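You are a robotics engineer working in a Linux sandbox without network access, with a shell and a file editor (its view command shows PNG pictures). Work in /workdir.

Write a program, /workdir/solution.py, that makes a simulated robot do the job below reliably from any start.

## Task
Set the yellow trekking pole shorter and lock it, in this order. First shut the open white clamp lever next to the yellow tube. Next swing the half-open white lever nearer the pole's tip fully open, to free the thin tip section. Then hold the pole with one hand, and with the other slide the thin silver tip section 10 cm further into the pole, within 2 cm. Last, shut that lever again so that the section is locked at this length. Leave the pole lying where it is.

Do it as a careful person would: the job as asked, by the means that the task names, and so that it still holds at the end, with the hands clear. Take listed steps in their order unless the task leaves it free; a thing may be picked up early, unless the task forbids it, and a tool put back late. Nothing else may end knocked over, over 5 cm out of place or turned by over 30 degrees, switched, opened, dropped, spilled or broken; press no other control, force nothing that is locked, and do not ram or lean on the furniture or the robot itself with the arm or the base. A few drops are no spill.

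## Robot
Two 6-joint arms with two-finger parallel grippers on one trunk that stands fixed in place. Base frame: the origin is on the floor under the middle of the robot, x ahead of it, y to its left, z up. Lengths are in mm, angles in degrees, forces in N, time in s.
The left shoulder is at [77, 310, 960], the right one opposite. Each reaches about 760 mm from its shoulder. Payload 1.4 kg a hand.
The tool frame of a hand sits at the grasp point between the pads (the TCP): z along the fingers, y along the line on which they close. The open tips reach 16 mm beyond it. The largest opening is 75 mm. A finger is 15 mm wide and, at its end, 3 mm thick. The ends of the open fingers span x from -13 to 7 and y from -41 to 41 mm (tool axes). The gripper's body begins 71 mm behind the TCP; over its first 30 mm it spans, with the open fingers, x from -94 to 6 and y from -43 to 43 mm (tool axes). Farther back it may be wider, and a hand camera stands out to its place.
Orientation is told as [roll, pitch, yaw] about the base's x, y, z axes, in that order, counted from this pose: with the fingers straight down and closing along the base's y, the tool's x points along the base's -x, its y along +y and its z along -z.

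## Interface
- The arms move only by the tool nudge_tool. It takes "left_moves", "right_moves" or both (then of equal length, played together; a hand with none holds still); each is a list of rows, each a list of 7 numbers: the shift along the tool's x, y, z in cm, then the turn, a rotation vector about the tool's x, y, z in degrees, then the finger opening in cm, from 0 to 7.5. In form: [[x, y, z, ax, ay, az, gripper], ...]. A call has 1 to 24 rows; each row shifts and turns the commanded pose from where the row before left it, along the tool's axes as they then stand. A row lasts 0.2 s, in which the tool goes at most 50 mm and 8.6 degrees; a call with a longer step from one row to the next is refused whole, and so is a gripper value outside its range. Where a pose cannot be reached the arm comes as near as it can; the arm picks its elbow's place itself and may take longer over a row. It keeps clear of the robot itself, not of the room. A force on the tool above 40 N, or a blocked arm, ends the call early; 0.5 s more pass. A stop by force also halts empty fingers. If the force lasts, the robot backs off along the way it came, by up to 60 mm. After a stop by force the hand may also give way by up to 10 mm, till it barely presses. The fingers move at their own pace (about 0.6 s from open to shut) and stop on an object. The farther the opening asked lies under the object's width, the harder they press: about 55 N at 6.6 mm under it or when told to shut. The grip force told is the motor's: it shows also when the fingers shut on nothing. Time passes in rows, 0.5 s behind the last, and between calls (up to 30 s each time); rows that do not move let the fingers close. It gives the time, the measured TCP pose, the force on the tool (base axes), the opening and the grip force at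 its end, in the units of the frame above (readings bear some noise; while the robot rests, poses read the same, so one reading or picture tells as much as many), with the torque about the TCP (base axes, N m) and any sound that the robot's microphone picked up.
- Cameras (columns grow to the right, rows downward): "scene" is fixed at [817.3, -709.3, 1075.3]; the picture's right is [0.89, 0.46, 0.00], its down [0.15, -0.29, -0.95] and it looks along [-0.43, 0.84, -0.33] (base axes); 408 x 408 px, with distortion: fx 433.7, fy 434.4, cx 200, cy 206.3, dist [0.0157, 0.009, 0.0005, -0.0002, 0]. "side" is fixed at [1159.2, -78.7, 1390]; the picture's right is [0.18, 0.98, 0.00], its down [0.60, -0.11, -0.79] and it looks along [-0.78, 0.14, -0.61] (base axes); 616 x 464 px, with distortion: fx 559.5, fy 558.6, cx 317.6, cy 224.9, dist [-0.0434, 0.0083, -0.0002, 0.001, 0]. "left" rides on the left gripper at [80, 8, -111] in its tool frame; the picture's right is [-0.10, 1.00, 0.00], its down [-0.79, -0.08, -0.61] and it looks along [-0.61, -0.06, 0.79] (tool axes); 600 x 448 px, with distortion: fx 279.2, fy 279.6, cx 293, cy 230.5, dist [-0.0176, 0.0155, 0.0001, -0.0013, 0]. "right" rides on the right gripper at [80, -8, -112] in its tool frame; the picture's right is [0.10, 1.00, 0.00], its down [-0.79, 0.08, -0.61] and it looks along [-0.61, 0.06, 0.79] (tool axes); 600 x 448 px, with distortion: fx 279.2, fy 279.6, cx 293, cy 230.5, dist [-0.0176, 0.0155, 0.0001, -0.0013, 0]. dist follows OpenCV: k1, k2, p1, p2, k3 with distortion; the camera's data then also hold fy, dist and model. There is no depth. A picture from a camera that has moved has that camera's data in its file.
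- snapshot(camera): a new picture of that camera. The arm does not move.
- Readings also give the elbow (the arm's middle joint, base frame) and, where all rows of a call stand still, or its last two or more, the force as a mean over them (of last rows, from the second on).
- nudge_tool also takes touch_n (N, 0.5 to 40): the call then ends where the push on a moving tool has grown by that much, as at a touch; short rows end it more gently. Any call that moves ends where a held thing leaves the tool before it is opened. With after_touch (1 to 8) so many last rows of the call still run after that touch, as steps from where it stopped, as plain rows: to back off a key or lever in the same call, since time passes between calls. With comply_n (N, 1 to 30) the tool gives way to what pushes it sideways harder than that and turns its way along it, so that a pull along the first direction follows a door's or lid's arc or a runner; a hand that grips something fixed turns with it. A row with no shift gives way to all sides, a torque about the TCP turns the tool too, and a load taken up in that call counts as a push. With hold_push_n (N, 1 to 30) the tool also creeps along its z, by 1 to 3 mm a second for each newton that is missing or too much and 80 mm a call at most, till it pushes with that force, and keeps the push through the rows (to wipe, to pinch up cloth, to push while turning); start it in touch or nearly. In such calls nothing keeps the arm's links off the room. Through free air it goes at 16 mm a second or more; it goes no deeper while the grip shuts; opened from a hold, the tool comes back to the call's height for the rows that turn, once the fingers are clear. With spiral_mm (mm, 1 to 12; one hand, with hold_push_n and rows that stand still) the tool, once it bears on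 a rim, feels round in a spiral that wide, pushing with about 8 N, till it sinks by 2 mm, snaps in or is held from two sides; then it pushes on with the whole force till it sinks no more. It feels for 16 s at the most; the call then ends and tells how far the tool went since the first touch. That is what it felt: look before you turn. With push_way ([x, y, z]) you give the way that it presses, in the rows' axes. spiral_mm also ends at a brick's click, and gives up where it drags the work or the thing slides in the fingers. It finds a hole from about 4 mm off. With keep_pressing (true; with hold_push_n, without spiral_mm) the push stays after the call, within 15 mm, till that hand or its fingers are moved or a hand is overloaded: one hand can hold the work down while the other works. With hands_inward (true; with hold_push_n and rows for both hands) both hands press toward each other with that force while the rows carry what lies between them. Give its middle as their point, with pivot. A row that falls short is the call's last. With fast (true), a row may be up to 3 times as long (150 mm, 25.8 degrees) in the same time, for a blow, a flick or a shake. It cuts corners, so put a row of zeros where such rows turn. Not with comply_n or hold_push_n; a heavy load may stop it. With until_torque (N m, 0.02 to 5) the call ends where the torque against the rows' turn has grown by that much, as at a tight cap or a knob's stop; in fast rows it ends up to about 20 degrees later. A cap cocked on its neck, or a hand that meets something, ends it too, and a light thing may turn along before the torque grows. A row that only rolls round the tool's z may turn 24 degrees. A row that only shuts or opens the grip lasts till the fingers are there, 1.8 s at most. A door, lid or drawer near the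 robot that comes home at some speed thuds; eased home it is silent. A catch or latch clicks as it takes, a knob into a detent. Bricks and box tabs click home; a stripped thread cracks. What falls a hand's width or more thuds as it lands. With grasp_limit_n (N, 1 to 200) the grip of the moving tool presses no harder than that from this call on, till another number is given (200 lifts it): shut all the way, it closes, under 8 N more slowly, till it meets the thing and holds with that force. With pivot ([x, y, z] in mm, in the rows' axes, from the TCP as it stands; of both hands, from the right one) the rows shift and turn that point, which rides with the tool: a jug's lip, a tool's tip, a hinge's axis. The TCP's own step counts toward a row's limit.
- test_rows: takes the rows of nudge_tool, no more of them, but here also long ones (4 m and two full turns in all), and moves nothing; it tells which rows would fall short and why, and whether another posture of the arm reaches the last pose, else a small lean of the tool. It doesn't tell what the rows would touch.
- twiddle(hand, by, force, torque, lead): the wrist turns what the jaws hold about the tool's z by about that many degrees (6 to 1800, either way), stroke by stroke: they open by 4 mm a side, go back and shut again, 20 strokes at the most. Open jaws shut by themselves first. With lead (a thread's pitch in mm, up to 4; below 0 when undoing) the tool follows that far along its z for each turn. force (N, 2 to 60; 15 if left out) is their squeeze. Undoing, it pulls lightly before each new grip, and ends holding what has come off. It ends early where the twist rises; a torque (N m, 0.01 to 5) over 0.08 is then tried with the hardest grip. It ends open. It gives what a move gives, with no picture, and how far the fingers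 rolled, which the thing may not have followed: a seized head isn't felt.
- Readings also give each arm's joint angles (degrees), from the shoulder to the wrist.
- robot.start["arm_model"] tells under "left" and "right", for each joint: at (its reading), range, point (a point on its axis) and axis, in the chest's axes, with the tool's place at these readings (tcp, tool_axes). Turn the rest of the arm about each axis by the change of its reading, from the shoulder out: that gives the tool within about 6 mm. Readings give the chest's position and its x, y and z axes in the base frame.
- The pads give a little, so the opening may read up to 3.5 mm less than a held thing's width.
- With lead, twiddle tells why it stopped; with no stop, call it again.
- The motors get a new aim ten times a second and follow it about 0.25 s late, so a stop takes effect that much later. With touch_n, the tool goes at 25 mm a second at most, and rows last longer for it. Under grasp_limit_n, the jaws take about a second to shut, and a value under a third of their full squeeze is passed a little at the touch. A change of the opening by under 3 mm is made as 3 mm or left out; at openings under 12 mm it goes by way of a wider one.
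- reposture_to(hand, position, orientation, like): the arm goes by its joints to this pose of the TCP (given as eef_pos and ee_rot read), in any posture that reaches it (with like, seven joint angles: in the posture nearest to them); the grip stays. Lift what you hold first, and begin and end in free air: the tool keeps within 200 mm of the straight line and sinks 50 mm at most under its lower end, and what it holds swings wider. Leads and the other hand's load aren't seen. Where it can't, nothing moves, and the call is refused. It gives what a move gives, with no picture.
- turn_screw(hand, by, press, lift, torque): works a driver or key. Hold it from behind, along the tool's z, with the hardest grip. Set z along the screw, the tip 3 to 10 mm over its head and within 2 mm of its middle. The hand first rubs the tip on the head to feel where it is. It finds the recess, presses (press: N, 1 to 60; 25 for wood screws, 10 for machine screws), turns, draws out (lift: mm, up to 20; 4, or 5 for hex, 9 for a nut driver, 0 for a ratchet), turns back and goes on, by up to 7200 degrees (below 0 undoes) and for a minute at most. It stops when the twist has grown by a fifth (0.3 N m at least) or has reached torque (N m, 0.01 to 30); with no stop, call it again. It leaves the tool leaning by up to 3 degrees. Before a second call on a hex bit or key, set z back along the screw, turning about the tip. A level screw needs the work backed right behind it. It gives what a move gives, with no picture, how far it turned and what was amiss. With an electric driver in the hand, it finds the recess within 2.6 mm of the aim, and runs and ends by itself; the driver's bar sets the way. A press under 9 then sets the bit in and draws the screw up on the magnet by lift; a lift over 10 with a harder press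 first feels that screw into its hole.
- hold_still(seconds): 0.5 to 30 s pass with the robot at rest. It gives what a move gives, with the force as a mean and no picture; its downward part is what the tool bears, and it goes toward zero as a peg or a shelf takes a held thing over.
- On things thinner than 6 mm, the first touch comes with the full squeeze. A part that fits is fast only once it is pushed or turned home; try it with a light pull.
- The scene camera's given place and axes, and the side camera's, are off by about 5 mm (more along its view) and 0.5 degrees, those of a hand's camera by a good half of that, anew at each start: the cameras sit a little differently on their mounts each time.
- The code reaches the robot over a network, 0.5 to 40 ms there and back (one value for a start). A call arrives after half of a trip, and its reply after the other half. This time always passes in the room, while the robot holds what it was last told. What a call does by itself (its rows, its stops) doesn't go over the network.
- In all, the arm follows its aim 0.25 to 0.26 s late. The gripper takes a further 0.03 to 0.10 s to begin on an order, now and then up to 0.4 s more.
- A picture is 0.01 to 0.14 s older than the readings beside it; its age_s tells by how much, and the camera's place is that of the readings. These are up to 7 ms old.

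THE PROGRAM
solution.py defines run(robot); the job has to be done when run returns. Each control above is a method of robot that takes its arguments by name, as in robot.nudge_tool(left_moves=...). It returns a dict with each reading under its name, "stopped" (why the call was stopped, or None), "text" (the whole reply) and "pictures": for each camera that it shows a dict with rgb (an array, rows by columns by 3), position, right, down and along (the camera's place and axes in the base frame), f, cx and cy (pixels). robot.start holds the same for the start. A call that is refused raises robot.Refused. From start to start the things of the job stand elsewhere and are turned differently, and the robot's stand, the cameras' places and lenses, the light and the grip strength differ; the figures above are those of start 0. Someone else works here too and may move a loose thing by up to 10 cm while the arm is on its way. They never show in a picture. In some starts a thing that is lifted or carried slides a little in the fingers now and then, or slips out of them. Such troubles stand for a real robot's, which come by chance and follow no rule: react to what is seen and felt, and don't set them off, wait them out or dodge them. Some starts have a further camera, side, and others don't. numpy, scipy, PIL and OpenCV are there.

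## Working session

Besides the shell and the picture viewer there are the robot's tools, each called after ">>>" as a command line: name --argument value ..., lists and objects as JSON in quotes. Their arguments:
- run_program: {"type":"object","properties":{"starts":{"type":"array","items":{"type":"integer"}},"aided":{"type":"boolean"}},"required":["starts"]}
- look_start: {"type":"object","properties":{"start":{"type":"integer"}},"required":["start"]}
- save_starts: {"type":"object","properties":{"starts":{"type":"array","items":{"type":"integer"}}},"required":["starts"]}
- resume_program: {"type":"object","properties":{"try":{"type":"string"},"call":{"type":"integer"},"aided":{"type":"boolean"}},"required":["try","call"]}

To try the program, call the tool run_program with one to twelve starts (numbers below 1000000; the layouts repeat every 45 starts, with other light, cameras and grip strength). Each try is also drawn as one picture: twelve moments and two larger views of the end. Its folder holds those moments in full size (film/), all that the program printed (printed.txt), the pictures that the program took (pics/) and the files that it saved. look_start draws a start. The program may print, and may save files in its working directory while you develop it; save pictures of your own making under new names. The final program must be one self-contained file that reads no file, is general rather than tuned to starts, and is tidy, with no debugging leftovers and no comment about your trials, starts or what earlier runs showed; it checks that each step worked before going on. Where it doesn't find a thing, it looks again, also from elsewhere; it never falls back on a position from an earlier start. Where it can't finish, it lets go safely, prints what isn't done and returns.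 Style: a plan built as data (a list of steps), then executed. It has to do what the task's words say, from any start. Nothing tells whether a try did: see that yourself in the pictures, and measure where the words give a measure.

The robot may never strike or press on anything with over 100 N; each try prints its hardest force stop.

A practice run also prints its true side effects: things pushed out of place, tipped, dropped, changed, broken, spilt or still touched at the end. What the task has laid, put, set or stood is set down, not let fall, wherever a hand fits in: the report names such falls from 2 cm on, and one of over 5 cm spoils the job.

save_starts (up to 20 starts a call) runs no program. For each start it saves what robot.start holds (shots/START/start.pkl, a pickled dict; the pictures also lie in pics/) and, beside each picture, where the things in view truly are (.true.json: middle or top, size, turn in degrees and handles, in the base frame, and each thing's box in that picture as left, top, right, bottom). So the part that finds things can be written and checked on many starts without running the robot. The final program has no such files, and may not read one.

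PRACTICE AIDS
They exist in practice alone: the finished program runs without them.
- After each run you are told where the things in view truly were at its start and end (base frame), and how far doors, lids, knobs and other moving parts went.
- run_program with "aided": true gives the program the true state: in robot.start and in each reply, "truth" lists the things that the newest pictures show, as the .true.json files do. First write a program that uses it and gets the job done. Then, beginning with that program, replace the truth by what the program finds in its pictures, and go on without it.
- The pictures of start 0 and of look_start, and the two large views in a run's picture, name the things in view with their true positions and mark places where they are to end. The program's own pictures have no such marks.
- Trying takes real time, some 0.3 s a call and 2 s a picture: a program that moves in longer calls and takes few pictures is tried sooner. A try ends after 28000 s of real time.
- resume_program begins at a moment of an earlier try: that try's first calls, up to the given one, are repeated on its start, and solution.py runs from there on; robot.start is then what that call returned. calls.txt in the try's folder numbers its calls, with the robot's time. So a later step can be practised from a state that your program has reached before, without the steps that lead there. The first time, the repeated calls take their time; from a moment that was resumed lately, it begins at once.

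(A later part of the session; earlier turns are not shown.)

```bash
cd /workdir && cat src/c_view.py
```

```text
# ---------------------------------------------------------------- pictures

BLADE_WEIGHT = 50.0


def grain(layers):
    """Which way the edges in these pictures run, whichever side is brighter, and how strong they are."""
    x, y = (np.array([cv2.Sobel(layer, cv2.CV_32F, dx, 1 - dx, scale=1 / 8) for layer in layers]) for dx in (1, 0))
    return np.array([x * x - y * y, 2 * x * y, x * x + y * y]).sum(1)


class View:
    """A picture with its camera model and the colour features that tell the pole's parts."""

    def __init__(self, picture):
        self.eye = np.array(picture["position"], float)
        u, _, vt = np.linalg.svd(np.array([picture[k] for k in ("right", "down", "along")], float))
        self.axes = u @ vt
        self.focal = np.array([picture["f"], picture.get("fy", picture["f"])])
        self.centre = np.array([picture["cx"], picture["cy"]])
        self.dist = np.array(picture.get("dist", np.zeros(5)), float)
        r, g, b = cv2.split(cv2.GaussianBlur(picture["rgb"].astype(np.float32), (0, 0), 0.7))
        yellow = np.clip((np.minimum(r, g) - b - np.abs(r - g)) / (r + g + b + 40), 0, None) / 0.16
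        grey = np.clip((b - r) / (r + b + 20), -0.4, 0.05) / 0.2
        dark = -np.log((r + g + b) / 3 + 12)
        edges = grain([dark / 0.7, 0.7 * grey])
        self.features = np.stack([yellow, grey, 0.6 * dark + 0.4 * grey, dark / 0.7, *(edges / (edges[2] + 0.07 ** 2))])
        self.clear = np.ones(r.shape, np.uint8)

    def project(self, points):
        local = (points - self.eye) @ self.axes.T
        depth = np.maximum(local[..., 2], 1.0)
        x, y = np.clip(local[..., 0] / depth, -2, 2), np.clip(local[..., 1] / depth, -2, 2)
        k1, k2, p1, p2, k3 = self.dist
        rr = x * x + y * y
        capped = np.minimum(rr, 2.5)
        gain = 1 + capped * (k1 + capped * (k2 + capped * k3))
        lensed = np.stack([x * gain + 2 * p1 * x * y + p2 * (rr + 2 * x * x),
                           y * gain + p1 * (rr + 2 * y * y) + 2 * p2 * x * y], -1)
        return lensed * self.focal + self.centre

    def rays(self, pixels):
        matrix = np.array([[self.focal[0], 0, self.centre[0]], [0, self.focal[1], self.centre[1]], [0, 0, 1]])
        flat = cv2.undistortPoints(np.array(pixels, float).reshape(-1, 1, 2), matrix, self.dist)[:, 0]
        return unit(np.column_stack([flat, np.ones(len(flat))]) @ self.axes)

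    def hide(self, points, margin):
        """Leave out the part of the picture that a convex body covers."""
        hull = cv2.convexHull(np.round(self.project(points)).astype(np.int32))
        cv2.fillConvexPoly(self.clear, hull, 0)
        cv2.polylines(self.clear, [hull], True, 0, 2 * margin + 1)

    def sample(self, channel, pixels):
        """Interpolated feature values; NaN where the picture does not show them."""
        rows, columns = self.clear.shape
        x, y = pixels[..., 0], pixels[..., 1]
        inside = (x >= 0) & (x < columns - 1) & (y >= 0) & (y < rows - 1)
        i, j = np.clip(y, 0, rows - 2).astype(int), np.clip(x, 0, columns - 2).astype(int)
        u, v, f = x - j, y - i, self.features
        value = ((f[channel, i, j] * (1 - u) + f[channel, i, j + 1] * u) * (1 - v)
                 + (f[channel, i + 1, j] * (1 - u) + f[channel, i + 1, j + 1] * u) * v)
        return np.where(inside & (self.clear[i, j] > 0), value, np.nan)

    def contrast(self, pole, edges, changes, depth):
        """For each change of the pole's pose: by how much each edge's channel is higher at this depth inside than outside."""
        step = edges.inward * depth[:, None]
        inner, outer = (self.sample(edges.channel, self.project(pole.world(bent(edges.points, changes, k * step)))) for k in (1, -1))
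        return inner - outer

    def match(self, pole, edges, changes, width):
        """How well the pole as a whole fits; the wider, the more roughly it is judged."""
        contrast = np.clip(self.contrast(pole, edges, changes, width * edges.depth), -0.5, 1) - 0.25
        return np.nan_to_num(contrast) @ (np.where(edges.rings, 3.0, np.where(edges.channel == YELLOW, 1.5, 1.0)) * (edges.depth > 1))

    def blade_match(self, pole, lever, changes):
        """For each change of the pole's pose: how well the long edges of a lever's blade lie on edges of the picture."""
        pixels = np.stack([self.project(pole.world(bent(side, changes))) for side in blade_sides(lever, pole.levers[lever])])
        runs = np.diff(pixels, axis=2)
        x, y = np.moveaxis(unit(runs), -1, 0)
        along = [(y * y - x * x) * self.sample(GRAIN[0], at) - 2 * x * y * self.sample(GRAIN[1], at)
                 for at in (pixels[:, :, 1:] - share * runs for share in (0.25, 0.75))]
        return np.nan_to_num(along).mean((0, 3)).min(0)

    def ring_score(self, pole, rings, base):
        """A function that tells how exactly the colour borders, scale marks and levers fit, for changes with the base's outline."""
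        shifts = np.linspace(-60, 60, 481)
        shifted = base + np.outer(shifts, np.eye(6)[0])
        table = sum(np.nan_to_num(np.tanh(self.contrast(pole, rings, shifted, np.minimum(rings.depth, depth))) - 0.1)
                    for depth in (1, 2, 4, 8)) * np.where(rings.depth > 1, 0.6, 0.3)
        blades = [BLADE_WEIGHT * maximum_filter1d(np.maximum(self.blade_match(pole, lever, shifted), 0.15), 33) for lever in (UPPER, LOWER)]
        table = np.column_stack([table, *blades])
        points = np.vstack([rings.points, *(blade_sides(lever, pole.levers[lever]).mean((0, 1)) for lever in (UPPER, LOWER))])
        eye = pole.local(self.eye)
        front, start = eye * (0, 1, 1), bent(points, base) - eye

        def score(changes):
            rays = bent(points, changes) - eye
            apparent = rays[..., 0] * (start @ front) / (rays @ front) - start[:, 0]
            rows = np.round(np.interp(apparent, shifts[[0, -1]], (0, len(shifts) - 1))).astype(int)
            return table[rows, np.arange(len(start))].sum(1)
        return score

    def edge_offsets(self, channel, pixels, ways, reach):
        """Seek each edge across itself: how far along its way it lies and how strong it is (NaN if hidden)."""
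        steps = np.arange(-reach - 1.5, reach + 1.6, 0.5)
        profile = self.sample(channel[:, None], pixels[:, None] + steps[:, None] * ways[:, None])
        rise = profile[:, 4:] - profile[:, :-4]
        seen = np.isfinite(rise).all(1)
        rise, steps = np.nan_to_num(rise), steps[2:-2]
        best = 1 + np.argmax(rise[:, 1:-1] * np.exp(-0.5 * (steps[1:-1] / reach) ** 2), 1)
        low, peak, high = (rise[np.arange(len(best)), best + k] for k in (-1, 0, 1))
        offset = steps[best] + 0.5 * np.clip(0.5 * (low - high) / np.minimum(low - 2 * peak + high, -1e-6), -1, 1)
        return offset, np.where(seen, np.clip(peak / 0.35, 0, 1), np.nan)


@dataclass
class Fit:
    pole: Pole
    change: np.ndarray
    match: float
    share: float                            # of the edges in view that were found
    yellow: float                           # how many edge points of the yellow tube were found


def search(scores, mean, doubt, samples, hint):
    """The change, drawn about the mean, that does best under the scores, which are applied in turn. The hint is tried too."""
    rng = np.random.default_rng(0)
    information = np.linalg.inv(doubt)
    elite = np.array([mean, hint])
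    changes = np.vstack([rng.multivariate_normal(mean, 1.5 * doubt, samples), rng.multivariate_normal(hint, 0.1 * doubt, samples // 4)])
    for score in scores:
        changes = np.vstack([elite, changes])
        merit = score(changes) - 0.6 * np.einsum("ni,ij,nj->n", changes - mean, information, changes - mean)
        elite = changes[np.argsort(-merit)[:20]]
        scatter = rng.multivariate_normal(0 * mean, 0.5 * np.cov(elite.T) + 0.002 * doubt, samples // 3)
        scatter[::2] *= 0.3
        scatter[::3, 0] += rng.normal(0, np.sqrt(doubt[0, 0]), len(scatter[::3]))
        changes = elite[rng.integers(0, 10, len(scatter))] + scatter
    return elite[0]


def align_edges(view, pole, edges, change, reaches):
    """Least-squares fit of the edges to the picture's. Gives the change, its covariance and how well each was found.

    Each side of each kind of tube may look thinner than it is: blur does that, and bare metal mirrors the table.
    """
    eye = pole.local(view.eye)
    across = np.cross(np.eye(3)[0], unit(eye * (0, 1, 1)))
    scale = view.focal[0] / np.linalg.norm(edges.points - eye, axis=1)
    sides = [side * edges.inward @ across > 0.5 for side in (-1, 1)]
    thinning = np.column_stack([side * (edges.channel == channel) for channel in (YELLOW, GREY, BLACK) for side in sides]
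                               + [side * (edges.channel == GREY) * (np.sign(edges.points[:, 0] - MOUTH) == part) * scale
                                  for part in (-1, 1) for side in sides])
    mirrored = 0.6 * (1 + np.array([-1, 1, -1, 1]) * across[2]) ** 2
    mean = np.r_[np.zeros(6), np.full(6, 0.1), 0.7 * mirrored]
    prior = block_diag(np.linalg.inv(pole.doubt), np.eye(6) / 0.7 ** 2, np.diag((0.4 + mirrored) ** -2))
    state = np.r_[change, mean[6:]]
    for reach in reaches:
        nudged = view.project(pole.world(bent(edges.points, state[:6] + 0.05 * np.eye(7, 6, -1))))
        ways = unit(view.project(pole.world(bent(edges.points, state[:6], 0.5 * edges.inward))) - nudged[0] + 1e-9)
        jacobian = np.hstack([((nudged[1:] - nudged[0]) * ways).sum(-1).T / 0.05, thinning])
        offset, strength = view.edge_offsets(edges.channel, nudged[0] + (thinning @ state[6:])[:, None] * ways, ways, reach)
        step = np.zeros(len(state))
        for _ in range(4):
            miss = offset - jacobian @ step
            weight = np.where(edges.rings, 0.25, 0.1) * np.nan_to_num(strength) * edges.sharpness / (1 + (miss / (0.4 * reach)) ** 2) ** 2
            information = prior + jacobian.T @ (weight[:, None] * jacobian)
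            step = np.linalg.solve(information, jacobian.T @ (weight * offset) + prior @ (mean - state))
        state = state + step
    return state[:6], np.linalg.inv(information)[:6, :6], strength * (np.abs(miss) < 1.5)


def fit_pole(view, pole, samples=1200):
    """Fit the pole to a picture, with its present doubt as the prior: roughly, then across itself, then along itself."""
    rough = pole.edges(view.eye, 12.0)
    scores = [partial(view.match, pole, rough, width=width) for width in (0.9, 0.9, 0.9, 0.7, 0.5, 0.35)]
    change = search(scores, np.zeros(6), pole.doubt, samples, np.zeros(6))
    edges = pole.changed(change * (1, 1, 1, 1, 1, 0), pole.doubt).edges(view.eye, 5.0)
    edges = edges.where(edges.sharpness > 0)
    outline = align_edges(view, pole, edges.where(~edges.rings), change, (5, 4, 3))[0]
    across = np.cross(np.eye(3)[0], unit(pole.local(view.eye) * (0, 1, 1)))[1:]
    sideways = np.array([[0, *across, 0, 0, 0], [0, 0, 0, *across, 0]])
    gain = pole.doubt @ sideways.T @ np.linalg.inv(sideways @ pole.doubt @ sideways.T + np.diag([0.1, 0.03]) ** 2)
    change = search([view.ring_score(pole, edges.where(edges.rings), outline)] * 6, gain @ sideways @ outline,
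                    pole.doubt - gain @ sideways @ pole.doubt, 6 * samples, outline)
    change, doubt, found = align_edges(view, pole, edges, change, (2.5, 2, 2, 2))
    fitted = pole.changed(change, doubt)
    match = view.match(fitted, fitted.edges(view.eye, 12.0), np.zeros(6), 0.6)
    return Fit(fitted, change, match, np.nansum(found) / max(np.isfinite(found).sum(), 40), np.nansum(found[edges.channel == YELLOW]))


def pole_guesses(view, setting, tilt):
    """Level poles with this setting that would explain the long yellow patches of a picture, the likeliest first."""
    guesses = []
    for level in (0.75, 1.1):
        _, labels, stats, _ = cv2.connectedComponentsWithStats((view.features[YELLOW] * view.clear > level).astype(np.uint8))
        for label in [k for k in 1 + np.argsort(-stats[1:, cv2.CC_STAT_AREA])[:8] if stats[k, cv2.CC_STAT_AREA] > 40]:
            pixels = np.argwhere(labels == label)[:, ::-1].astype(float)
            middle = pixels.mean(0)
            _, spread, ways = np.linalg.svd(pixels - middle, full_matrices=False)
            rays = view.rays(middle + np.percentile((pixels - middle) @ ways[0], (1, 99))[:, None] * ways[0])
            if spread[0] < 2 * spread[1] or rays[:, 2].max() > -0.05:
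                continue
            drops = rays / -rays[:, 2:]
            drops *= np.diff(YELLOW_TUBE) / np.linalg.norm(drops[1] - drops[0])
            for share, order, end in itertools.product((1.0, 0.87, 0.75, 0.62, 0.5, 0.38), (1, -1), (0, 1)):
                ends = view.eye + share * drops[::order]
                axis = unit(ends[1] - ends[0])
                pole = Pole(ends[end] - YELLOW_TUBE[end] * axis, axis, np.zeros((6, 6)), **setting)
                if 500 < pole.origin[2] < 900 and np.hypot(*pole.origin[:2]) < 1000:
                    sight = np.r_[0.07 * (ends[end] - view.eye) @ pole.frame, 0, 0, 0]
                    guesses.append(replace(pole, doubt=np.outer(sight, sight)).loosened(ends.mean(0), (0, tilt, 3), (8, 4, 4), 4.0))
    return sorted(guesses, key=lambda pole: -view.match(pole, pole.edges(view.eye, 12.0), np.zeros(6), 0.9))


def find_pole(view, setting, tilt):
    """Fits of the likeliest guesses that point each way."""
    guesses = pole_guesses(view, setting, tilt)
    ways = ([pole for pole in guesses if sign * pole.axis @ guesses[0].axis > 0][:2] for sign in (1, -1))
    return [fit_pole(view, pole, 600) for poles in ways for pole in poles]


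def lever_scores(view, pole, lever):
    """For each of LEVER_ANGLES: how well the blade's outline lies on edges of the picture, with none inside it."""
    middle = pole.world([LEVER_PLACES[lever], -8, 20])
    scale = view.focal[0] / ((middle - view.eye) @ view.axes[2]) / 2
    corner = view.project(middle) - 84 * scale
    seen = np.nan_to_num(np.dstack([view.sample(channel, corner + scale * np.indices((168, 168)).T) for channel in GRAIN]))
    skin = BLADE[:, None, 2:3] * np.array([[0, np.cos(k), np.sin(k)] for k in np.arange(8) * np.pi / 4])

    def match(angle, roll):
        sections = np.concatenate(blade_sides(lever, angle)[:, :, None] + skin, 1)
        pixels = (view.project(replace(pole, roll=pole.roll + roll).world(sections)) - corner) / scale
        mask = np.zeros(seen.shape[:2], np.uint8)
        for pair in zip(pixels, pixels[1:]):
            cv2.fillConvexPoly(mask, cv2.convexHull(np.round(16 * np.vstack(pair)).astype(np.int32)), 1, shift=4)
        mask = mask[2:-2, 2:-2].astype(np.float32)
        rim, inner = grain([cv2.GaussianBlur(mask, (0, 0), 1.4)]), cv2.erode(mask, np.ones((9, 9)))
        template = np.dstack([*(rim[:2] / (rim[2].sum() + 1e-6)), -0.5 * inner / (inner.sum() + 50)])
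        return cv2.matchTemplate(seen.astype(np.float32), template, cv2.TM_CCORR).max() - (roll / 28) ** 2

    return np.array([max(match(angle, roll) for roll in range(-6, 7, 2)) for angle in LEVER_ANGLES])


def measure_silver(view, pole):
    """The length of the bare tip tube, by where the darker ferrule and its point best fit, and how clearly they do."""
    lengths = np.arange(20.0, 340.0)
    front = unit(pole.local(view.eye) * (0, 1, 1))
    across = np.cross(np.eye(3)[0], front)

    def mean(channel, steps, offsets):
        points = (MOUTH + lengths[:, None, None, None] + np.array(steps)[:, None, None]) * np.eye(3)[0] + np.array(offsets)
        return view.sample(channel, view.project(pole.world(points))).mean((1, 2))

    face, middle = [u * across + 6.5 * front for u in (-3, -1.5, 0, 1.5, 3)], [0 * across]
    ring = sum(np.tanh(2 * (mean(DARK, steps, face) - mean(DARK, -steps, face))) for steps in (np.arange(1, 4), np.arange(2, 12), np.arange(4, 30)))
    point = np.tanh(mean(GREY, range(55, 68), middle) - mean(GREY, range(84, 97), middle))
    score = np.nan_to_num(ring) / 3 + np.nan_to_num(point)
    best = np.argmax(score)
    return lengths[best], score[best] - score[np.abs(lengths - lengths[best]) > 15].max()


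def locate_pole(views, setting):
    """The pole that best explains the pictures together, or None. Each comes with its camera's error in degrees and mm."""
    found = [(fit, view) for view, degrees, _ in views for fit in find_pole(view, setting, 0.2 + degrees) if fit.yellow > 20]
    best, best_match = None, 50.0
    for fit, source in sorted(found, key=lambda pair: -pair[0].match)[:3]:
        degrees, shift = next(error for view, *error in views if view is source)
        pole, match = fit.pole.loosened(source.eye, degrees, shift), fit.match
        for view, degrees, shift in views:
            if view is not source:
                other = fit_pole(view, pole.loosened(view.eye, degrees, shift), 600)
                match += max(other.match, 0)
                if other.match > 40:
                    gain = pole.doubt @ np.linalg.inv(pole.loosened(view.eye, degrees, shift).doubt + other.pole.doubt)
                    pole = pole.changed(gain @ other.change, pole.doubt - gain @ pole.doubt)
        if match > best_match:
            best, best_match = pole, match
    return best


class Bearing:
    """Where the pole lies in one arm's readings, and the skew by which the hand is really turned from its reading."""

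    def __init__(self, pole):
        self.pole = pole.loosened(pole.world([-100, 0, 0]), (0, 1.2, 1.2), 13.0)
        self.skew = np.zeros(3)
        self.doubt = block_diag(self.pole.doubt, 3.0 ** 2 * np.eye(3))

    def pose(self, place, axes, point):
        """The TCP and tool axes, as read, that put a point of the tool at the place, given in pole coordinates."""
        return self.pole.world(place - axes @ point), turn(-self.skew) @ self.pole.frame @ axes

    def loosen(self, centre, degrees, shift, skew, slide=0.0):
        added = replace(self.pole, doubt=np.zeros((6, 6))).loosened(centre, degrees, shift, slide).doubt
        self.doubt = self.doubt + block_diag(added, skew ** 2 * np.eye(3))

    def expected(self, tcp):
        """The pole as the camera should show it, and how that depends on the bearing."""
        pole, back = self.pole, turn(-self.skew)
        effect = np.hstack([np.eye(6), -pole.turn_effect(tcp)])
        return replace(pole, origin=tcp + back @ (pole.origin - tcp), axis=back @ pole.axis,
                       roll=pole.roll - self.skew @ pole.axis, doubt=effect @ self.doubt @ effect.T), effect

    def update(self, tcp, fit):
        expected, effect = self.expected(tcp)
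        gain = self.doubt @ effect.T @ np.linalg.inv(expected.doubt)
        step = gain @ fit.change
        self.doubt = self.doubt - gain @ (expected.doubt - fit.pole.doubt) @ gain.T
        self.pole, self.skew = self.pole.changed(step[:6], self.doubt[:6, :6]), self.skew + step[6:]
```

```bash
cd /workdir && cat src/d_arm.py src/e_stance.py src/f_hand.py
```

```text
# ---------------------------------------------------------------- arms

TIP = 16.0                                  # the fingertips reach this far beyond the TCP
HAND_BALLS = np.array([                     # x, y, z in tool axes and radius: the hand without its fingertips
    [-25, 0, -22, 10], [-50, 0, -52, 12], [0, 0, -40, 14],
    [-80, 30, -82, 18], [-80, -30, -82, 18], [-8, 42, -76, 18], [-8, -42, -76, 18],
    [-44, 28, -92, 28], [-44, -28, -92, 28], [-44, 0, -135, 42], [-44, 0, -180, 45],
    [30, 0, -118, 14], [82, 0, -113, 24]], float)
TCP = np.zeros(3)
FINGERTIP = np.array([2.0, 0.0, TIP])       # the point between the fingertips
FINGER = np.array([                         # corners of one finger; y counts from its pad
    [6, 0, 16], [-2, 0, 16], [6, 3, 16], [6, 8, -12], [6, 22, -42], [6, 22, -64], [6, 0, -64],
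    [-21, 0, -2], [-55, 0, -45], [-55, 0, -64]], float)
FINGER_EDGES = np.array([[0, 0.18, -0.98], [0, -0.18, -0.98], [-0.72, 0, -0.69]])     # from the fingertips upwards
FINGER_OUTLINE = np.array([                 # one finger as the hand's camera sees it, from the outer side round the tip
    [6, 17.7, -34], [6, 8, -11], [6, 5.4, 2], [6, 3, 16], [6, -0.6, 16], [-16, 0, -2], [-36, 0, -32]], float)
CAMERA = np.array([80.0, 0.0, -111.0])
PALM = np.array(list(itertools.product((6, -94), (-55, 55), (-62, -105))), float)
JOINT_FRICTION = np.array([0.2, 0.75, 0.35, 0.3, 0.3, 0.3])         # degrees that a joint trails its command
JOINT_STIFFNESS = np.array([80.0, 80.0, 80.0, 10.0, 10.0, 10.0])     # N m per radian


def angle_about(axis, start, end):
    """The turn about the axis that takes one direction to the other."""
    return np.degrees(np.arctan2(np.cross(start, end) @ axis, (start * end).sum(-1) - (start @ axis) * (end @ axis)))


class Arm:
    """Kinematics of one arm. Every method takes joint angles with any number of leading axes."""
    JOINTS = [0, 1, 3, 4, 5, 6]

    def __init__(self, model, chest, chest_axes):
        self.home = np.array(model["at"])[self.JOINTS]
        self.limits = np.array(model["range"])[self.JOINTS]
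        self.points = chest + np.array(model["point"])[self.JOINTS] @ chest_axes
        self.shafts = unit(np.array(model["axis"])[self.JOINTS] @ chest_axes)
        self.tcp = chest + np.array(model["tcp"]) @ chest_axes
        u, _, vt = np.linalg.svd((np.array(model["tool_axes"]) @ chest_axes).T)
        self.axes = u @ vt

    def forward(self, joints):
        """TCP, tool axes, and a point and the direction of each joint's axis."""
        joints = np.asarray(joints, float)
        lead = joints.shape[:-1]
        spins = turn((self.shafts * (joints - self.home)[..., None]).reshape(-1, 3)).reshape(*lead, 6, 3, 3)
        spin, shift = np.broadcast_to(np.eye(3), (*lead, 3, 3)), np.zeros((*lead, 3))
        points, shafts = [], []
        for k in range(6):
            points.append(spin @ self.points[k] + shift)
            shafts.append(spin @ self.shafts[k])
            spin = spin @ spins[..., k, :, :]
            shift = points[-1] - spin @ self.points[k]
        return spin @ self.tcp + shift, spin @ self.axes, np.stack(points, -2), np.stack(shafts, -2)

    def inverse(self, tcp, axes, least_bend=0.0):
        """Elbow-up joint angles for the poses; where the arm is too short, it points towards them with its elbow bent that much."""
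        shape = np.broadcast_shapes(np.shape(tcp)[:-1], np.shape(axes)[:-2])
        tcp = np.broadcast_to(tcp, (*shape, 3)).reshape(-1, 3)
        spin = np.broadcast_to(axes, (*shape, 3, 3)).reshape(-1, 3, 3) @ self.axes.T
        base, shoulder, elbow, pitch, swing, roll = self.points
        upright, level, _, _, side, shaft = self.shafts
        wrist = roll + shaft * ((swing - roll) @ shaft)
        goal = tcp + spin @ (wrist - self.tcp) - base
        q0 = angle_about(upright, wrist - base, goal)
        back = turn(-q0[:, None] * upright)
        goal = base + (back @ goal[..., None])[..., 0]
        basis = np.column_stack([level, unit(side - level * (side @ level)), unit(np.cross(level, side))])
        basis[:, 1:] *= np.sign(basis[:, 2] @ shaft)
        skew = angle_about(basis[:, 1], basis[:, 2], shaft)
        bend, q4, q5 = Rotation.from_matrix(basis.T @ back @ spin @ turn(skew * basis[:, 1]) @ basis).as_euler("XYZ", degrees=True).T
        q4 = (q4 - skew) * np.sign(basis[:, 1] @ side)
        reach = goal - turn(bend[:, None] * level) @ (wrist - pitch) - shoulder
        upper, fore = elbow - shoulder, pitch - elbow
        a, b = np.linalg.norm(upper), np.linalg.norm(fore)
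        cosine = ((reach ** 2).sum(1) - a * a - b * b) / (2 * a * b)
        q2 = np.degrees(np.arccos(np.clip(cosine, -1, np.cos(np.radians(least_bend))))) - angle_about(level, upper, fore)
        q1 = angle_about(level, upper + turn(q2[:, None] * level) @ fore, reach)
        joints = (self.home + np.column_stack([q0, q1, q2, bend - q1 - q2, q4, q5]) + 180) % 360 - 180
        return joints.reshape(*shape, 6)

    def room(self, joints):
        """How far each joint is from its limits; the elbow counts as at its limit when it is nearly straight."""
        return np.minimum(joints - self.limits[:, 0] - (0, 0, 30, 0, 0, 0), self.limits[:, 1] - joints)

    def rows_between(self, start, end, pace):
        """How many rows a straight move of the joints takes at this many mm a row."""
        tcp, axes, _, _ = self.forward(np.linspace(start, end, 13))
        steps = np.linalg.norm(np.diff(tcp, axis=0), axis=1) / pace
        turns = np.linalg.norm(rotvec(axes[1:] @ axes[:-1].transpose(0, 2, 1)), axis=1) / 5.5
        return int(12 * max(steps.max(), turns.max())) + 1

    def deflection(self, joints, force):
        """How far the joints' command must lead for the fingertips to push with this force."""
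        tcp, axes, points, shafts = self.forward(joints)
        return np.degrees(np.cross(shafts, tcp + TIP * axes[:, 2] - points) @ force / 1000 / JOINT_STIFFNESS)

    def balls(self, joints):
        """Balls (x, y, z, radius) that fill the hand and then the arm."""
        tcp, axes, points, _ = self.forward(joints)
        hand = tcp[..., None, :] + HAND_BALLS[:, :3] @ np.swapaxes(axes, -1, -2)
        links = [points[..., k, :] + share * (points[..., k + 1, :] - points[..., k, :])
                 for k in (1, 2, 3) for share in (0.0, 0.25, 0.5, 0.75)] + [points[..., 4, :]]
        centres = np.concatenate([hand, np.stack(links, -2)], -2)
        radii = np.r_[HAND_BALLS[:, 3], np.full(len(links), 45.0)]
        return np.concatenate([centres, np.broadcast_to(radii[:, None], (*centres.shape[:-1], 1))], -1)

    def trunk_gap(self, balls):
        """Distance from the hand to the cross beam that carries the arms."""
        centre, half = np.array([40.0, 0.0, self.points[1, 2] - 135]), np.array([118.0, 437.0, 38.0])
        hand = balls[..., :len(HAND_BALLS), :]
        return (np.linalg.norm(np.maximum(np.abs(hand[..., :3] - centre) - half, 0), axis=-1) - hand[..., 3]).min(-1)


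def gap_between(balls, others):
    apart = np.linalg.norm(balls[..., :, None, :3] - others[..., None, :, :3], axis=-1)
    return (apart - balls[..., :, None, 3] - others[..., None, :, 3]).min((-1, -2))


# ---------------------------------------------------------------- choosing how each hand stands

HOVER = 80.0                                # height of the first look over each action
GRIP_HEIGHT = 5.0                           # of the TCP over the axis of a gripped tube
SLIDE = 100.0


@dataclass
class Stance:
    """Where along the pole a hand works, how it is turned in pole coordinates, and how well that suits the arm."""
    t: float
    axes: np.ndarray
    cost: float
    balls: np.ndarray


def shortfall(value, wanted, scale):
    return (np.maximum(wanted - value, 0) / scale) ** 2


def grip_cost(axes):
    """A tube on a table is best gripped with both fingers equally low."""
    return (np.degrees(np.arcsin(axes[:, 2, 1])) / 12) ** 2


def poke_cost(axes, way, overhang):
    """The fingers must not lean over a lever that they push; the camera sees best across the pole."""
    edges = FINGER_EDGES @ axes.transpose(0, 2, 1)
    leaning = np.degrees(np.arctan2(way * edges[..., 1], edges[..., 2])).max(-1)
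    return shortfall(-leaning, -overhang, 5) + shortfall(edges[..., 2].min(-1), 0.3, 0.1) + 1.5 * axes[:, 0, 0] ** 2


@dataclass
class Action:
    """What decides a stance: places along the pole with their costs, and stops (dt, s, h) that must all be reached."""
    places: dict
    stops: list
    spins: range
    point: np.ndarray
    cost: object
    keep_off: tuple = ()                    # balls (t, s, h, radius) that the fingers must clear too


def grip_action(places, runs, keep_off):
    stops = [(dt, 0, GRIP_HEIGHT + h) for dt in runs for h in (HOVER, 0)]
    return Action(places, stops, range(-90, 91, 180), TCP, grip_cost, keep_off)


def poke_action(lever, stops, way, overhang):
    stops = [(0, s, h) for s, h in [(-10, 25 + HOVER), *stops]]
    return Action({LEVER_PLACES[lever]: 0}, stops, range(0, 360, 15), FINGERTIP, partial(poke_cost, way=way, overhang=overhang))


HOLDING = grip_action({-130: 0.6, -160: 0.2, -190: 0, -220: 0, -245: 0.4}, [0], [(-360, 0, 5, 30)])
SLIDING = grip_action({MOUTH + 45: 0.5, MOUTH + 60: 0, MOUTH + 72: 0.1, MOUTH + 85: 0.3}, [-5, SLIDE], [(LEVER_PLACES[LOWER], -12, 32, 38)])
SWEEPING = [poke_action(lever, [(-50, 55), (-50, 31), (3, 28)], 1, 45) for lever in (UPPER, LOWER)]
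PRESSING = [poke_action(lever, [(0, 45), (5, 17)], 0, 45) for lever in (UPPER, LOWER)]
OPENING = poke_action(LOWER, [(25, 60), (25, 25), (-30, 30)], -1, 15)


def rate_stances(arm, bearing, action):
    """The best ways for the arm to stand for the action, the best first."""
    options = itertools.product(action.places, action.spins, range(-54, 55, 6), range(-48, 49, 6))
    t, spin, side_lean, lean = np.array(list(options), float).T
    x, y, z = np.eye(3)
    axes = turn(side_lean[:, None] * x) @ turn(lean[:, None] * y) @ turn(spin[:, None] * z) @ np.column_stack([y, x, -z])
    joints = arm.inverse(*bearing.pose(t[:, None, None] * x + np.array(action.stops, float), axes[:, None], action.point))
    fits = (arm.room(joints) > 2).all((1, 2))
    if not fits.any():
        raise Failure("the arms cannot reach the pole as it lies")
    t, side_lean, lean, axes, joints = (values[fits] for values in (t, side_lean, lean, axes, joints))
    pole, balls = bearing.pole, arm.balls(joints)
    hand = balls[..., :len(HAND_BALLS), :]
    handle = [[*pole.world([k, 0, 6]), 24] for k in range(-470, -340, 25)]
    levers = [[*pole.world([k, s, 30]), 14] for k in LEVER_PLACES for s in (-24, -5)]
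    shaft = [[*pole.world([k, 0, 0]), 11] for k in range(-330, 400, 15)]
    cost = (shortfall(arm.room(joints), 16, 5).sum(-1) + shortfall(joints[..., 2], 65, 16)
            + shortfall(arm.trunk_gap(balls), 45, 15) + shortfall(arm.trunk_gap(balls), 30, 2)
            + shortfall((hand[..., 2] - hand[..., 3]).min(-1) - pole.origin[2], 8, 4)
            + shortfall(gap_between(hand[..., 2:, :], np.array(handle + levers + shaft)), 20, 5)
            + sum(shortfall(gap_between(hand, np.array([[*pole.world(ball[:3]), ball[3]]])), 0, 5) for ball in action.keep_off)).max(-1)
    cost += (side_lean / 25) ** 2 + (lean / 22) ** 2 + action.cost(axes) + np.array([action.places[k] for k in t])
    return [Stance(t[k], axes[k], cost[k], balls[k]) for k in np.argsort(cost)[:200]]


def best_beside(stances, other_arm, like=None, unlike=()):
    """The best stance that keeps away from the other arm's balls and is turned like and unlike the given axes, and its cost."""
    apart = gap_between(np.array([stance.balls for stance in stances]), other_arm).min(-1)
    costs = np.array([stance.cost for stance in stances]) + shortfall(apart, 55, 10)
    axes = np.array([stance.axes for stance in stances])
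    if like is not None:
        costs += np.linalg.norm(rotvec(axes @ like.T), axis=1) / 120
    for tried in unlike:
        costs += shortfall(np.linalg.norm(rotvec(axes @ tried.T), axis=1), 45, 25)
    return stances[np.argmin(costs)], costs.min()


def choose_hold(holder, worker, bearing):
    """The stance for holding that leaves the other arm the best ways to work, and that arm's first stance."""
    work = [rate_stances(worker, bearing, action) for action in (SWEEPING[UPPER], OPENING, SLIDING)]
    holds = rate_stances(holder, bearing, HOLDING)[:60]
    hold = min(holds, key=lambda hold: hold.cost + sum(best_beside(stances, hold.balls[-1])[1] for stances in work))
    return hold, best_beside(work[0], hold.balls[-1])[0]


def viewpoints(arm, bearing, axes, other_arm, sights, aslant):
    """Places for the open fingertips, well apart and the best first, from which the camera sees the sights (t, s, h, worth)."""
    sights = np.array(sights, float)
    lowest = 60 + 42 * abs(axes[2, 1])
    places = np.array(list(itertools.product(np.arange(sights[:, 0].min() - 40, sights[:, 0].max() + 41, 12), range(-84, 85, 12),
                                             lowest + np.array([0, 15, 35, 60, 90]))))
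    rays = sights[:, :3] - (places + axes @ (CAMERA - FINGERTIP))[:, None]
    x, y, z = np.moveaxis(rays @ axes, -1, 0)
    down, aside = np.degrees(np.arctan2(-x, z)), np.degrees(np.arctan2(np.abs(y), np.hypot(x, z)))
    seen = np.clip(np.minimum.reduce([down, 55 - down, np.maximum(np.minimum(39 - aside, 29 - down), 13 - aside)]) / 5, 0, 1)
    slant = np.abs(unit(rays)) @ (aslant, aslant / 2, 0)
    worth = (seen * (1 + slant) / np.linalg.norm(rays, axis=-1)) @ sights[:, 3]
    joints = arm.inverse(*bearing.pose(places, axes, FINGERTIP))
    balls = arm.balls(joints)
    worth /= 1 + (shortfall(arm.room(joints), 8, 2).sum(-1) + shortfall(gap_between(balls, other_arm), 50, 15)
                  + shortfall(arm.trunk_gap(balls), 35, 8))
    while True:
        best = places[np.argmax(worth)]
        worth *= 1 - 0.7 * np.exp(-((places - best) ** 2).sum(1) / 40 ** 2)
        yield best

# ---------------------------------------------------------------- moving a hand

WIDE, POKING = 75.0, 8.0                    # finger openings
BRISK, GENTLE, CAREFUL = 32.0, 15.0, 5.0    # mm for each row of a move


def camera_offset(view, tcp, axes, gap):
    """By how much a hand's camera sits off its given place, from where its fingers appear, and the share of them found."""
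    points, inward = [], []
    for side in (-1, 1):
        corners = tcp + (FINGER_OUTLINE + (0, gap / 2, 0)) * (1, side, 1) @ axes.T
        for start, end in zip(corners, corners[1:]):
            points += [start + share * (end - start) for share in (np.arange(6) + 0.5) / 6]
            run = view.project(end) - view.project(start)
            inward += [side * unit([run[1], -run[0]])] * 6
    points, inward = np.array(points), np.array(inward)
    channel = np.full(len(points), BLACK)
    options = np.array(list(itertools.product(np.arange(-9, 9.1, 1.5), repeat=3)))
    pixels = view.project(points - (options @ axes.T)[:, None])
    contrast = np.tanh(view.sample(channel, pixels + 2.5 * inward) - view.sample(channel, pixels - 2.5 * inward))
    offset = options[np.argmax(np.nan_to_num(contrast).sum(1) - 0.5 * (options ** 2).sum(1) / 4 ** 2)]
    for reach in (3, 2.5, 2):
        pixels = view.project(points - (np.vstack([offset, offset + np.eye(3)]) @ axes.T)[:, None])
        miss, strength = view.edge_offsets(channel, pixels[0], inward, reach)
        jacobian = ((pixels[1:] - pixels[0]) * inward).sum(-1).T
        weight = np.nan_to_num(strength) / (1 + miss ** 2)
        offset = offset + np.linalg.solve(jacobian.T @ (weight[:, None] * jacobian) + np.eye(3) / 16, jacobian.T @ (weight * miss) - offset / 16)
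    return offset, weight.mean()


def play(robot, hands, paths):
    """Lead each hand's command along its path of joint angles, all together, and take the new readings."""
    length = max(len(path) for path in paths.values())
    paths = {hand: np.pad(path, ((0, length - len(path)), (0, 0)), "edge") for hand, path in paths.items()}
    for first in range(0, length, 24):
        pieces = {hand: path[first:first + 24] for hand, path in paths.items()}
        reply = robot.nudge_tool(**{hand.side + "_moves": hand.rows_along(piece) for hand, piece in pieces.items()})
        for hand in hands:
            hand.read(reply)
        if reply["stopped"]:
            for hand in hands:
                hand.forget_command()
            raise Failure(reply["stopped"])
        if "out of reach" in reply["text"]:
            for hand in paths:
                hand.forget_command()
            return
        for hand, piece in pieces.items():
            hand.command = piece[-1]


class Hand:
    """One arm. Its joints are soft, so the command leads them by friction and sag, and by any push that is wanted."""

    def __init__(self, robot, side, hands):
        self.robot, self.side, self.hands = robot, side, hands
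        start = robot.start
        self.arm = Arm(start["arm_model"][side], np.array(start["chest position"]), np.array(start["chest axes"]))
        self.read(start)
        self.forget_command()
        self.opening = self.gap
        self.bearing = self.last_look = None
        self.camera_offset, self.offset_quality = np.zeros(3), 0.3

    def read(self, reply):
        self.tcp, self.axes = np.array(reply[self.side + "_eef_pos"], float), tool_axes(reply[self.side + "_ee_rot"])
        self.gap = reply[self.side + "_finger_gap"]
        self.joints = self.arm.inverse(self.tcp, self.axes)

    def forget_command(self):
        self.command, self.lead, self.heading = self.joints, np.zeros(6), np.zeros(6)

    def learn_lead(self):
        """In free air, what the joints fall short of their command is sag and friction."""
        self.lead = self.command - self.joints

    @property
    def pole(self):
        return self.bearing.pole

    @property
    def stance_axes(self):
        return self.pole.frame.T @ turn(self.bearing.skew) @ self.axes

    def place(self, point):
        """Where a point of the tool is, in pole coordinates."""
        return self.pole.local(self.tcp) + self.stance_axes @ point

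    def joints_for(self, place, axes, point):
        return self.arm.inverse(*self.bearing.pose(np.array(place, float), axes, point), least_bend=17.0)

    def rows_along(self, path):
        tcp, axes, _, _ = self.arm.forward(np.vstack([self.command, path]))
        back = axes[:-1].transpose(0, 2, 1)
        shifts = (back @ np.diff(tcp, axis=0)[..., None])[..., 0]
        return np.column_stack([shifts / 10, rotvec(back @ axes[1:]), np.full(len(path), self.opening / 10)]).tolist()

    def path_through(self, aims, pace):
        """The commands that take the joints to each aim in turn. Friction is taken up first."""
        command, pieces = self.command, []
        for aim in aims:
            change = np.clip((aim + self.lead - command) / 0.3, -1, 1)
            turnabout = np.abs(change) * (np.sign(change) - self.heading)
            self.heading, self.lead = self.heading + turnabout, self.lead + JOINT_FRICTION * turnabout
            start = command + JOINT_FRICTION * turnabout
            command = np.clip(aim + self.lead, self.arm.limits[:, 0] + 0.5, self.arm.limits[:, 1] - 0.5)
            pieces.append(np.linspace(start, command, self.arm.rows_between(start, command, pace) + 1)[1:])
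        return np.vstack(pieces)

    def drive(self, aims, pace):
        play(self.robot, self.hands, {self: self.path_through(aims, pace)})

    def move(self, place, axes, point, pace=GENTLE):
        """Move a point of the tool to a place in pole coordinates without correcting, as where something may be touched."""
        self.drive([self.joints_for(place, axes, point)], pace)

    def go(self, place, axes, point, pace=GENTLE, within=6.0):
        """Move through free air, and correct until the point is that near to the place."""
        miss = np.inf
        for _ in range(5):
            self.move(place, axes, point, pace)
            before, miss = miss, np.linalg.norm(self.place(point) - place)
            if miss > max(within + 12, before - 3):
                break
            self.learn_lead()
            if miss < within:
                break
        if miss > within + 12:
            raise Failure(f"the {self.side} hand is kept from its place")

    def feel(self, start, way, axes, point, step, distance):
        """Move a point of the tool on from the start, step by step, until it stalls. Gives how far it got, or None."""
        reached = [(self.place(point) - start) @ way] * 2
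        for length in np.arange(step, distance + 4 * step, step):
            self.move(start + length * way, axes, point, CAREFUL)
            reached.append((self.place(point) - start) @ way)
            if len(reached) > 5 and length - reached[-1] > 1.6 * step + 2 and reached[-1] - reached[-3] < 0.9 * step:
                note("   FELT", step, r1(reached[1:]))
                return reached[-1]
        note("   FELT nothing", step, r1(reached[1:]))
        return None

    def press(self, place, axes, point, way, forces):
        """Push this way with each force in turn on what a point of the tool touches at the place."""
        touching = self.joints_for(place, axes, point)
        self.drive([touching + self.arm.deflection(touching, force * self.pole.frame @ way) for force in forces], BRISK)

    def give(self):
        """How many mm the arm gives for each newton that it bears down."""
        return np.linalg.norm(self.arm.forward(self.joints + self.arm.deflection(self.joints, -UP))[0] - self.tcp)

    def set_fingers(self, opening):
        if opening != self.opening:
            self.opening = opening
            play(self.robot, self.hands, {self: np.tile(self.command, (3, 1))})

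    def view(self):
        """A new picture from the hand's camera, with the hand itself left out."""
        view = View(self.robot.snapshot(camera=self.side)["pictures"][self.side])
        offset, quality = camera_offset(view, self.tcp, self.axes, self.gap)
        if quality > self.offset_quality:
            self.camera_offset, self.offset_quality = offset, quality
        view.eye = view.eye + self.axes @ self.camera_offset
        for body in [(FINGER + (0, self.gap / 2, 0)) * (1, side, 1) for side in (-1, 1)] + [PALM]:
            view.hide(self.tcp + body @ self.axes.T, 4)
        return view

    def look(self, shift=1.0):
        """Correct the bearing from a new picture; the pole may have shifted that much. Gives the picture and the pole in it."""
        if self.last_look is not None:
            moved = np.linalg.norm(self.tcp - self.last_look[0])
            turned = np.linalg.norm(rotvec(self.axes @ self.last_look[1].T))
            self.bearing.loosen(self.tcp, 0.3 + 0.1 * shift, shift + 0.025 * moved + min(0.1 * turned, 8),
                                0.4 + 0.004 * moved + min(0.04 * turned, 3), 1.5)
        self.last_look = self.tcp, self.axes
        view = self.view()
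        loose = copy(self.bearing)
        loose.loosen(self.tcp, 4.0, 20.0, 0.5)
        fit, loose_fit = (fit_pole(view, bearing.expected(self.tcp)[0]) for bearing in (self.bearing, loose))
        if loose_fit.match > 1.2 * fit.match + 5:
            self.bearing, fit = loose, loose_fit
        if fit.share < 0.35 or fit.match < 5:
            raise Failure(f"the {self.side} camera does not show the pole where it should be")
        self.bearing.update(self.tcp, fit)
        return view, fit.pole
```

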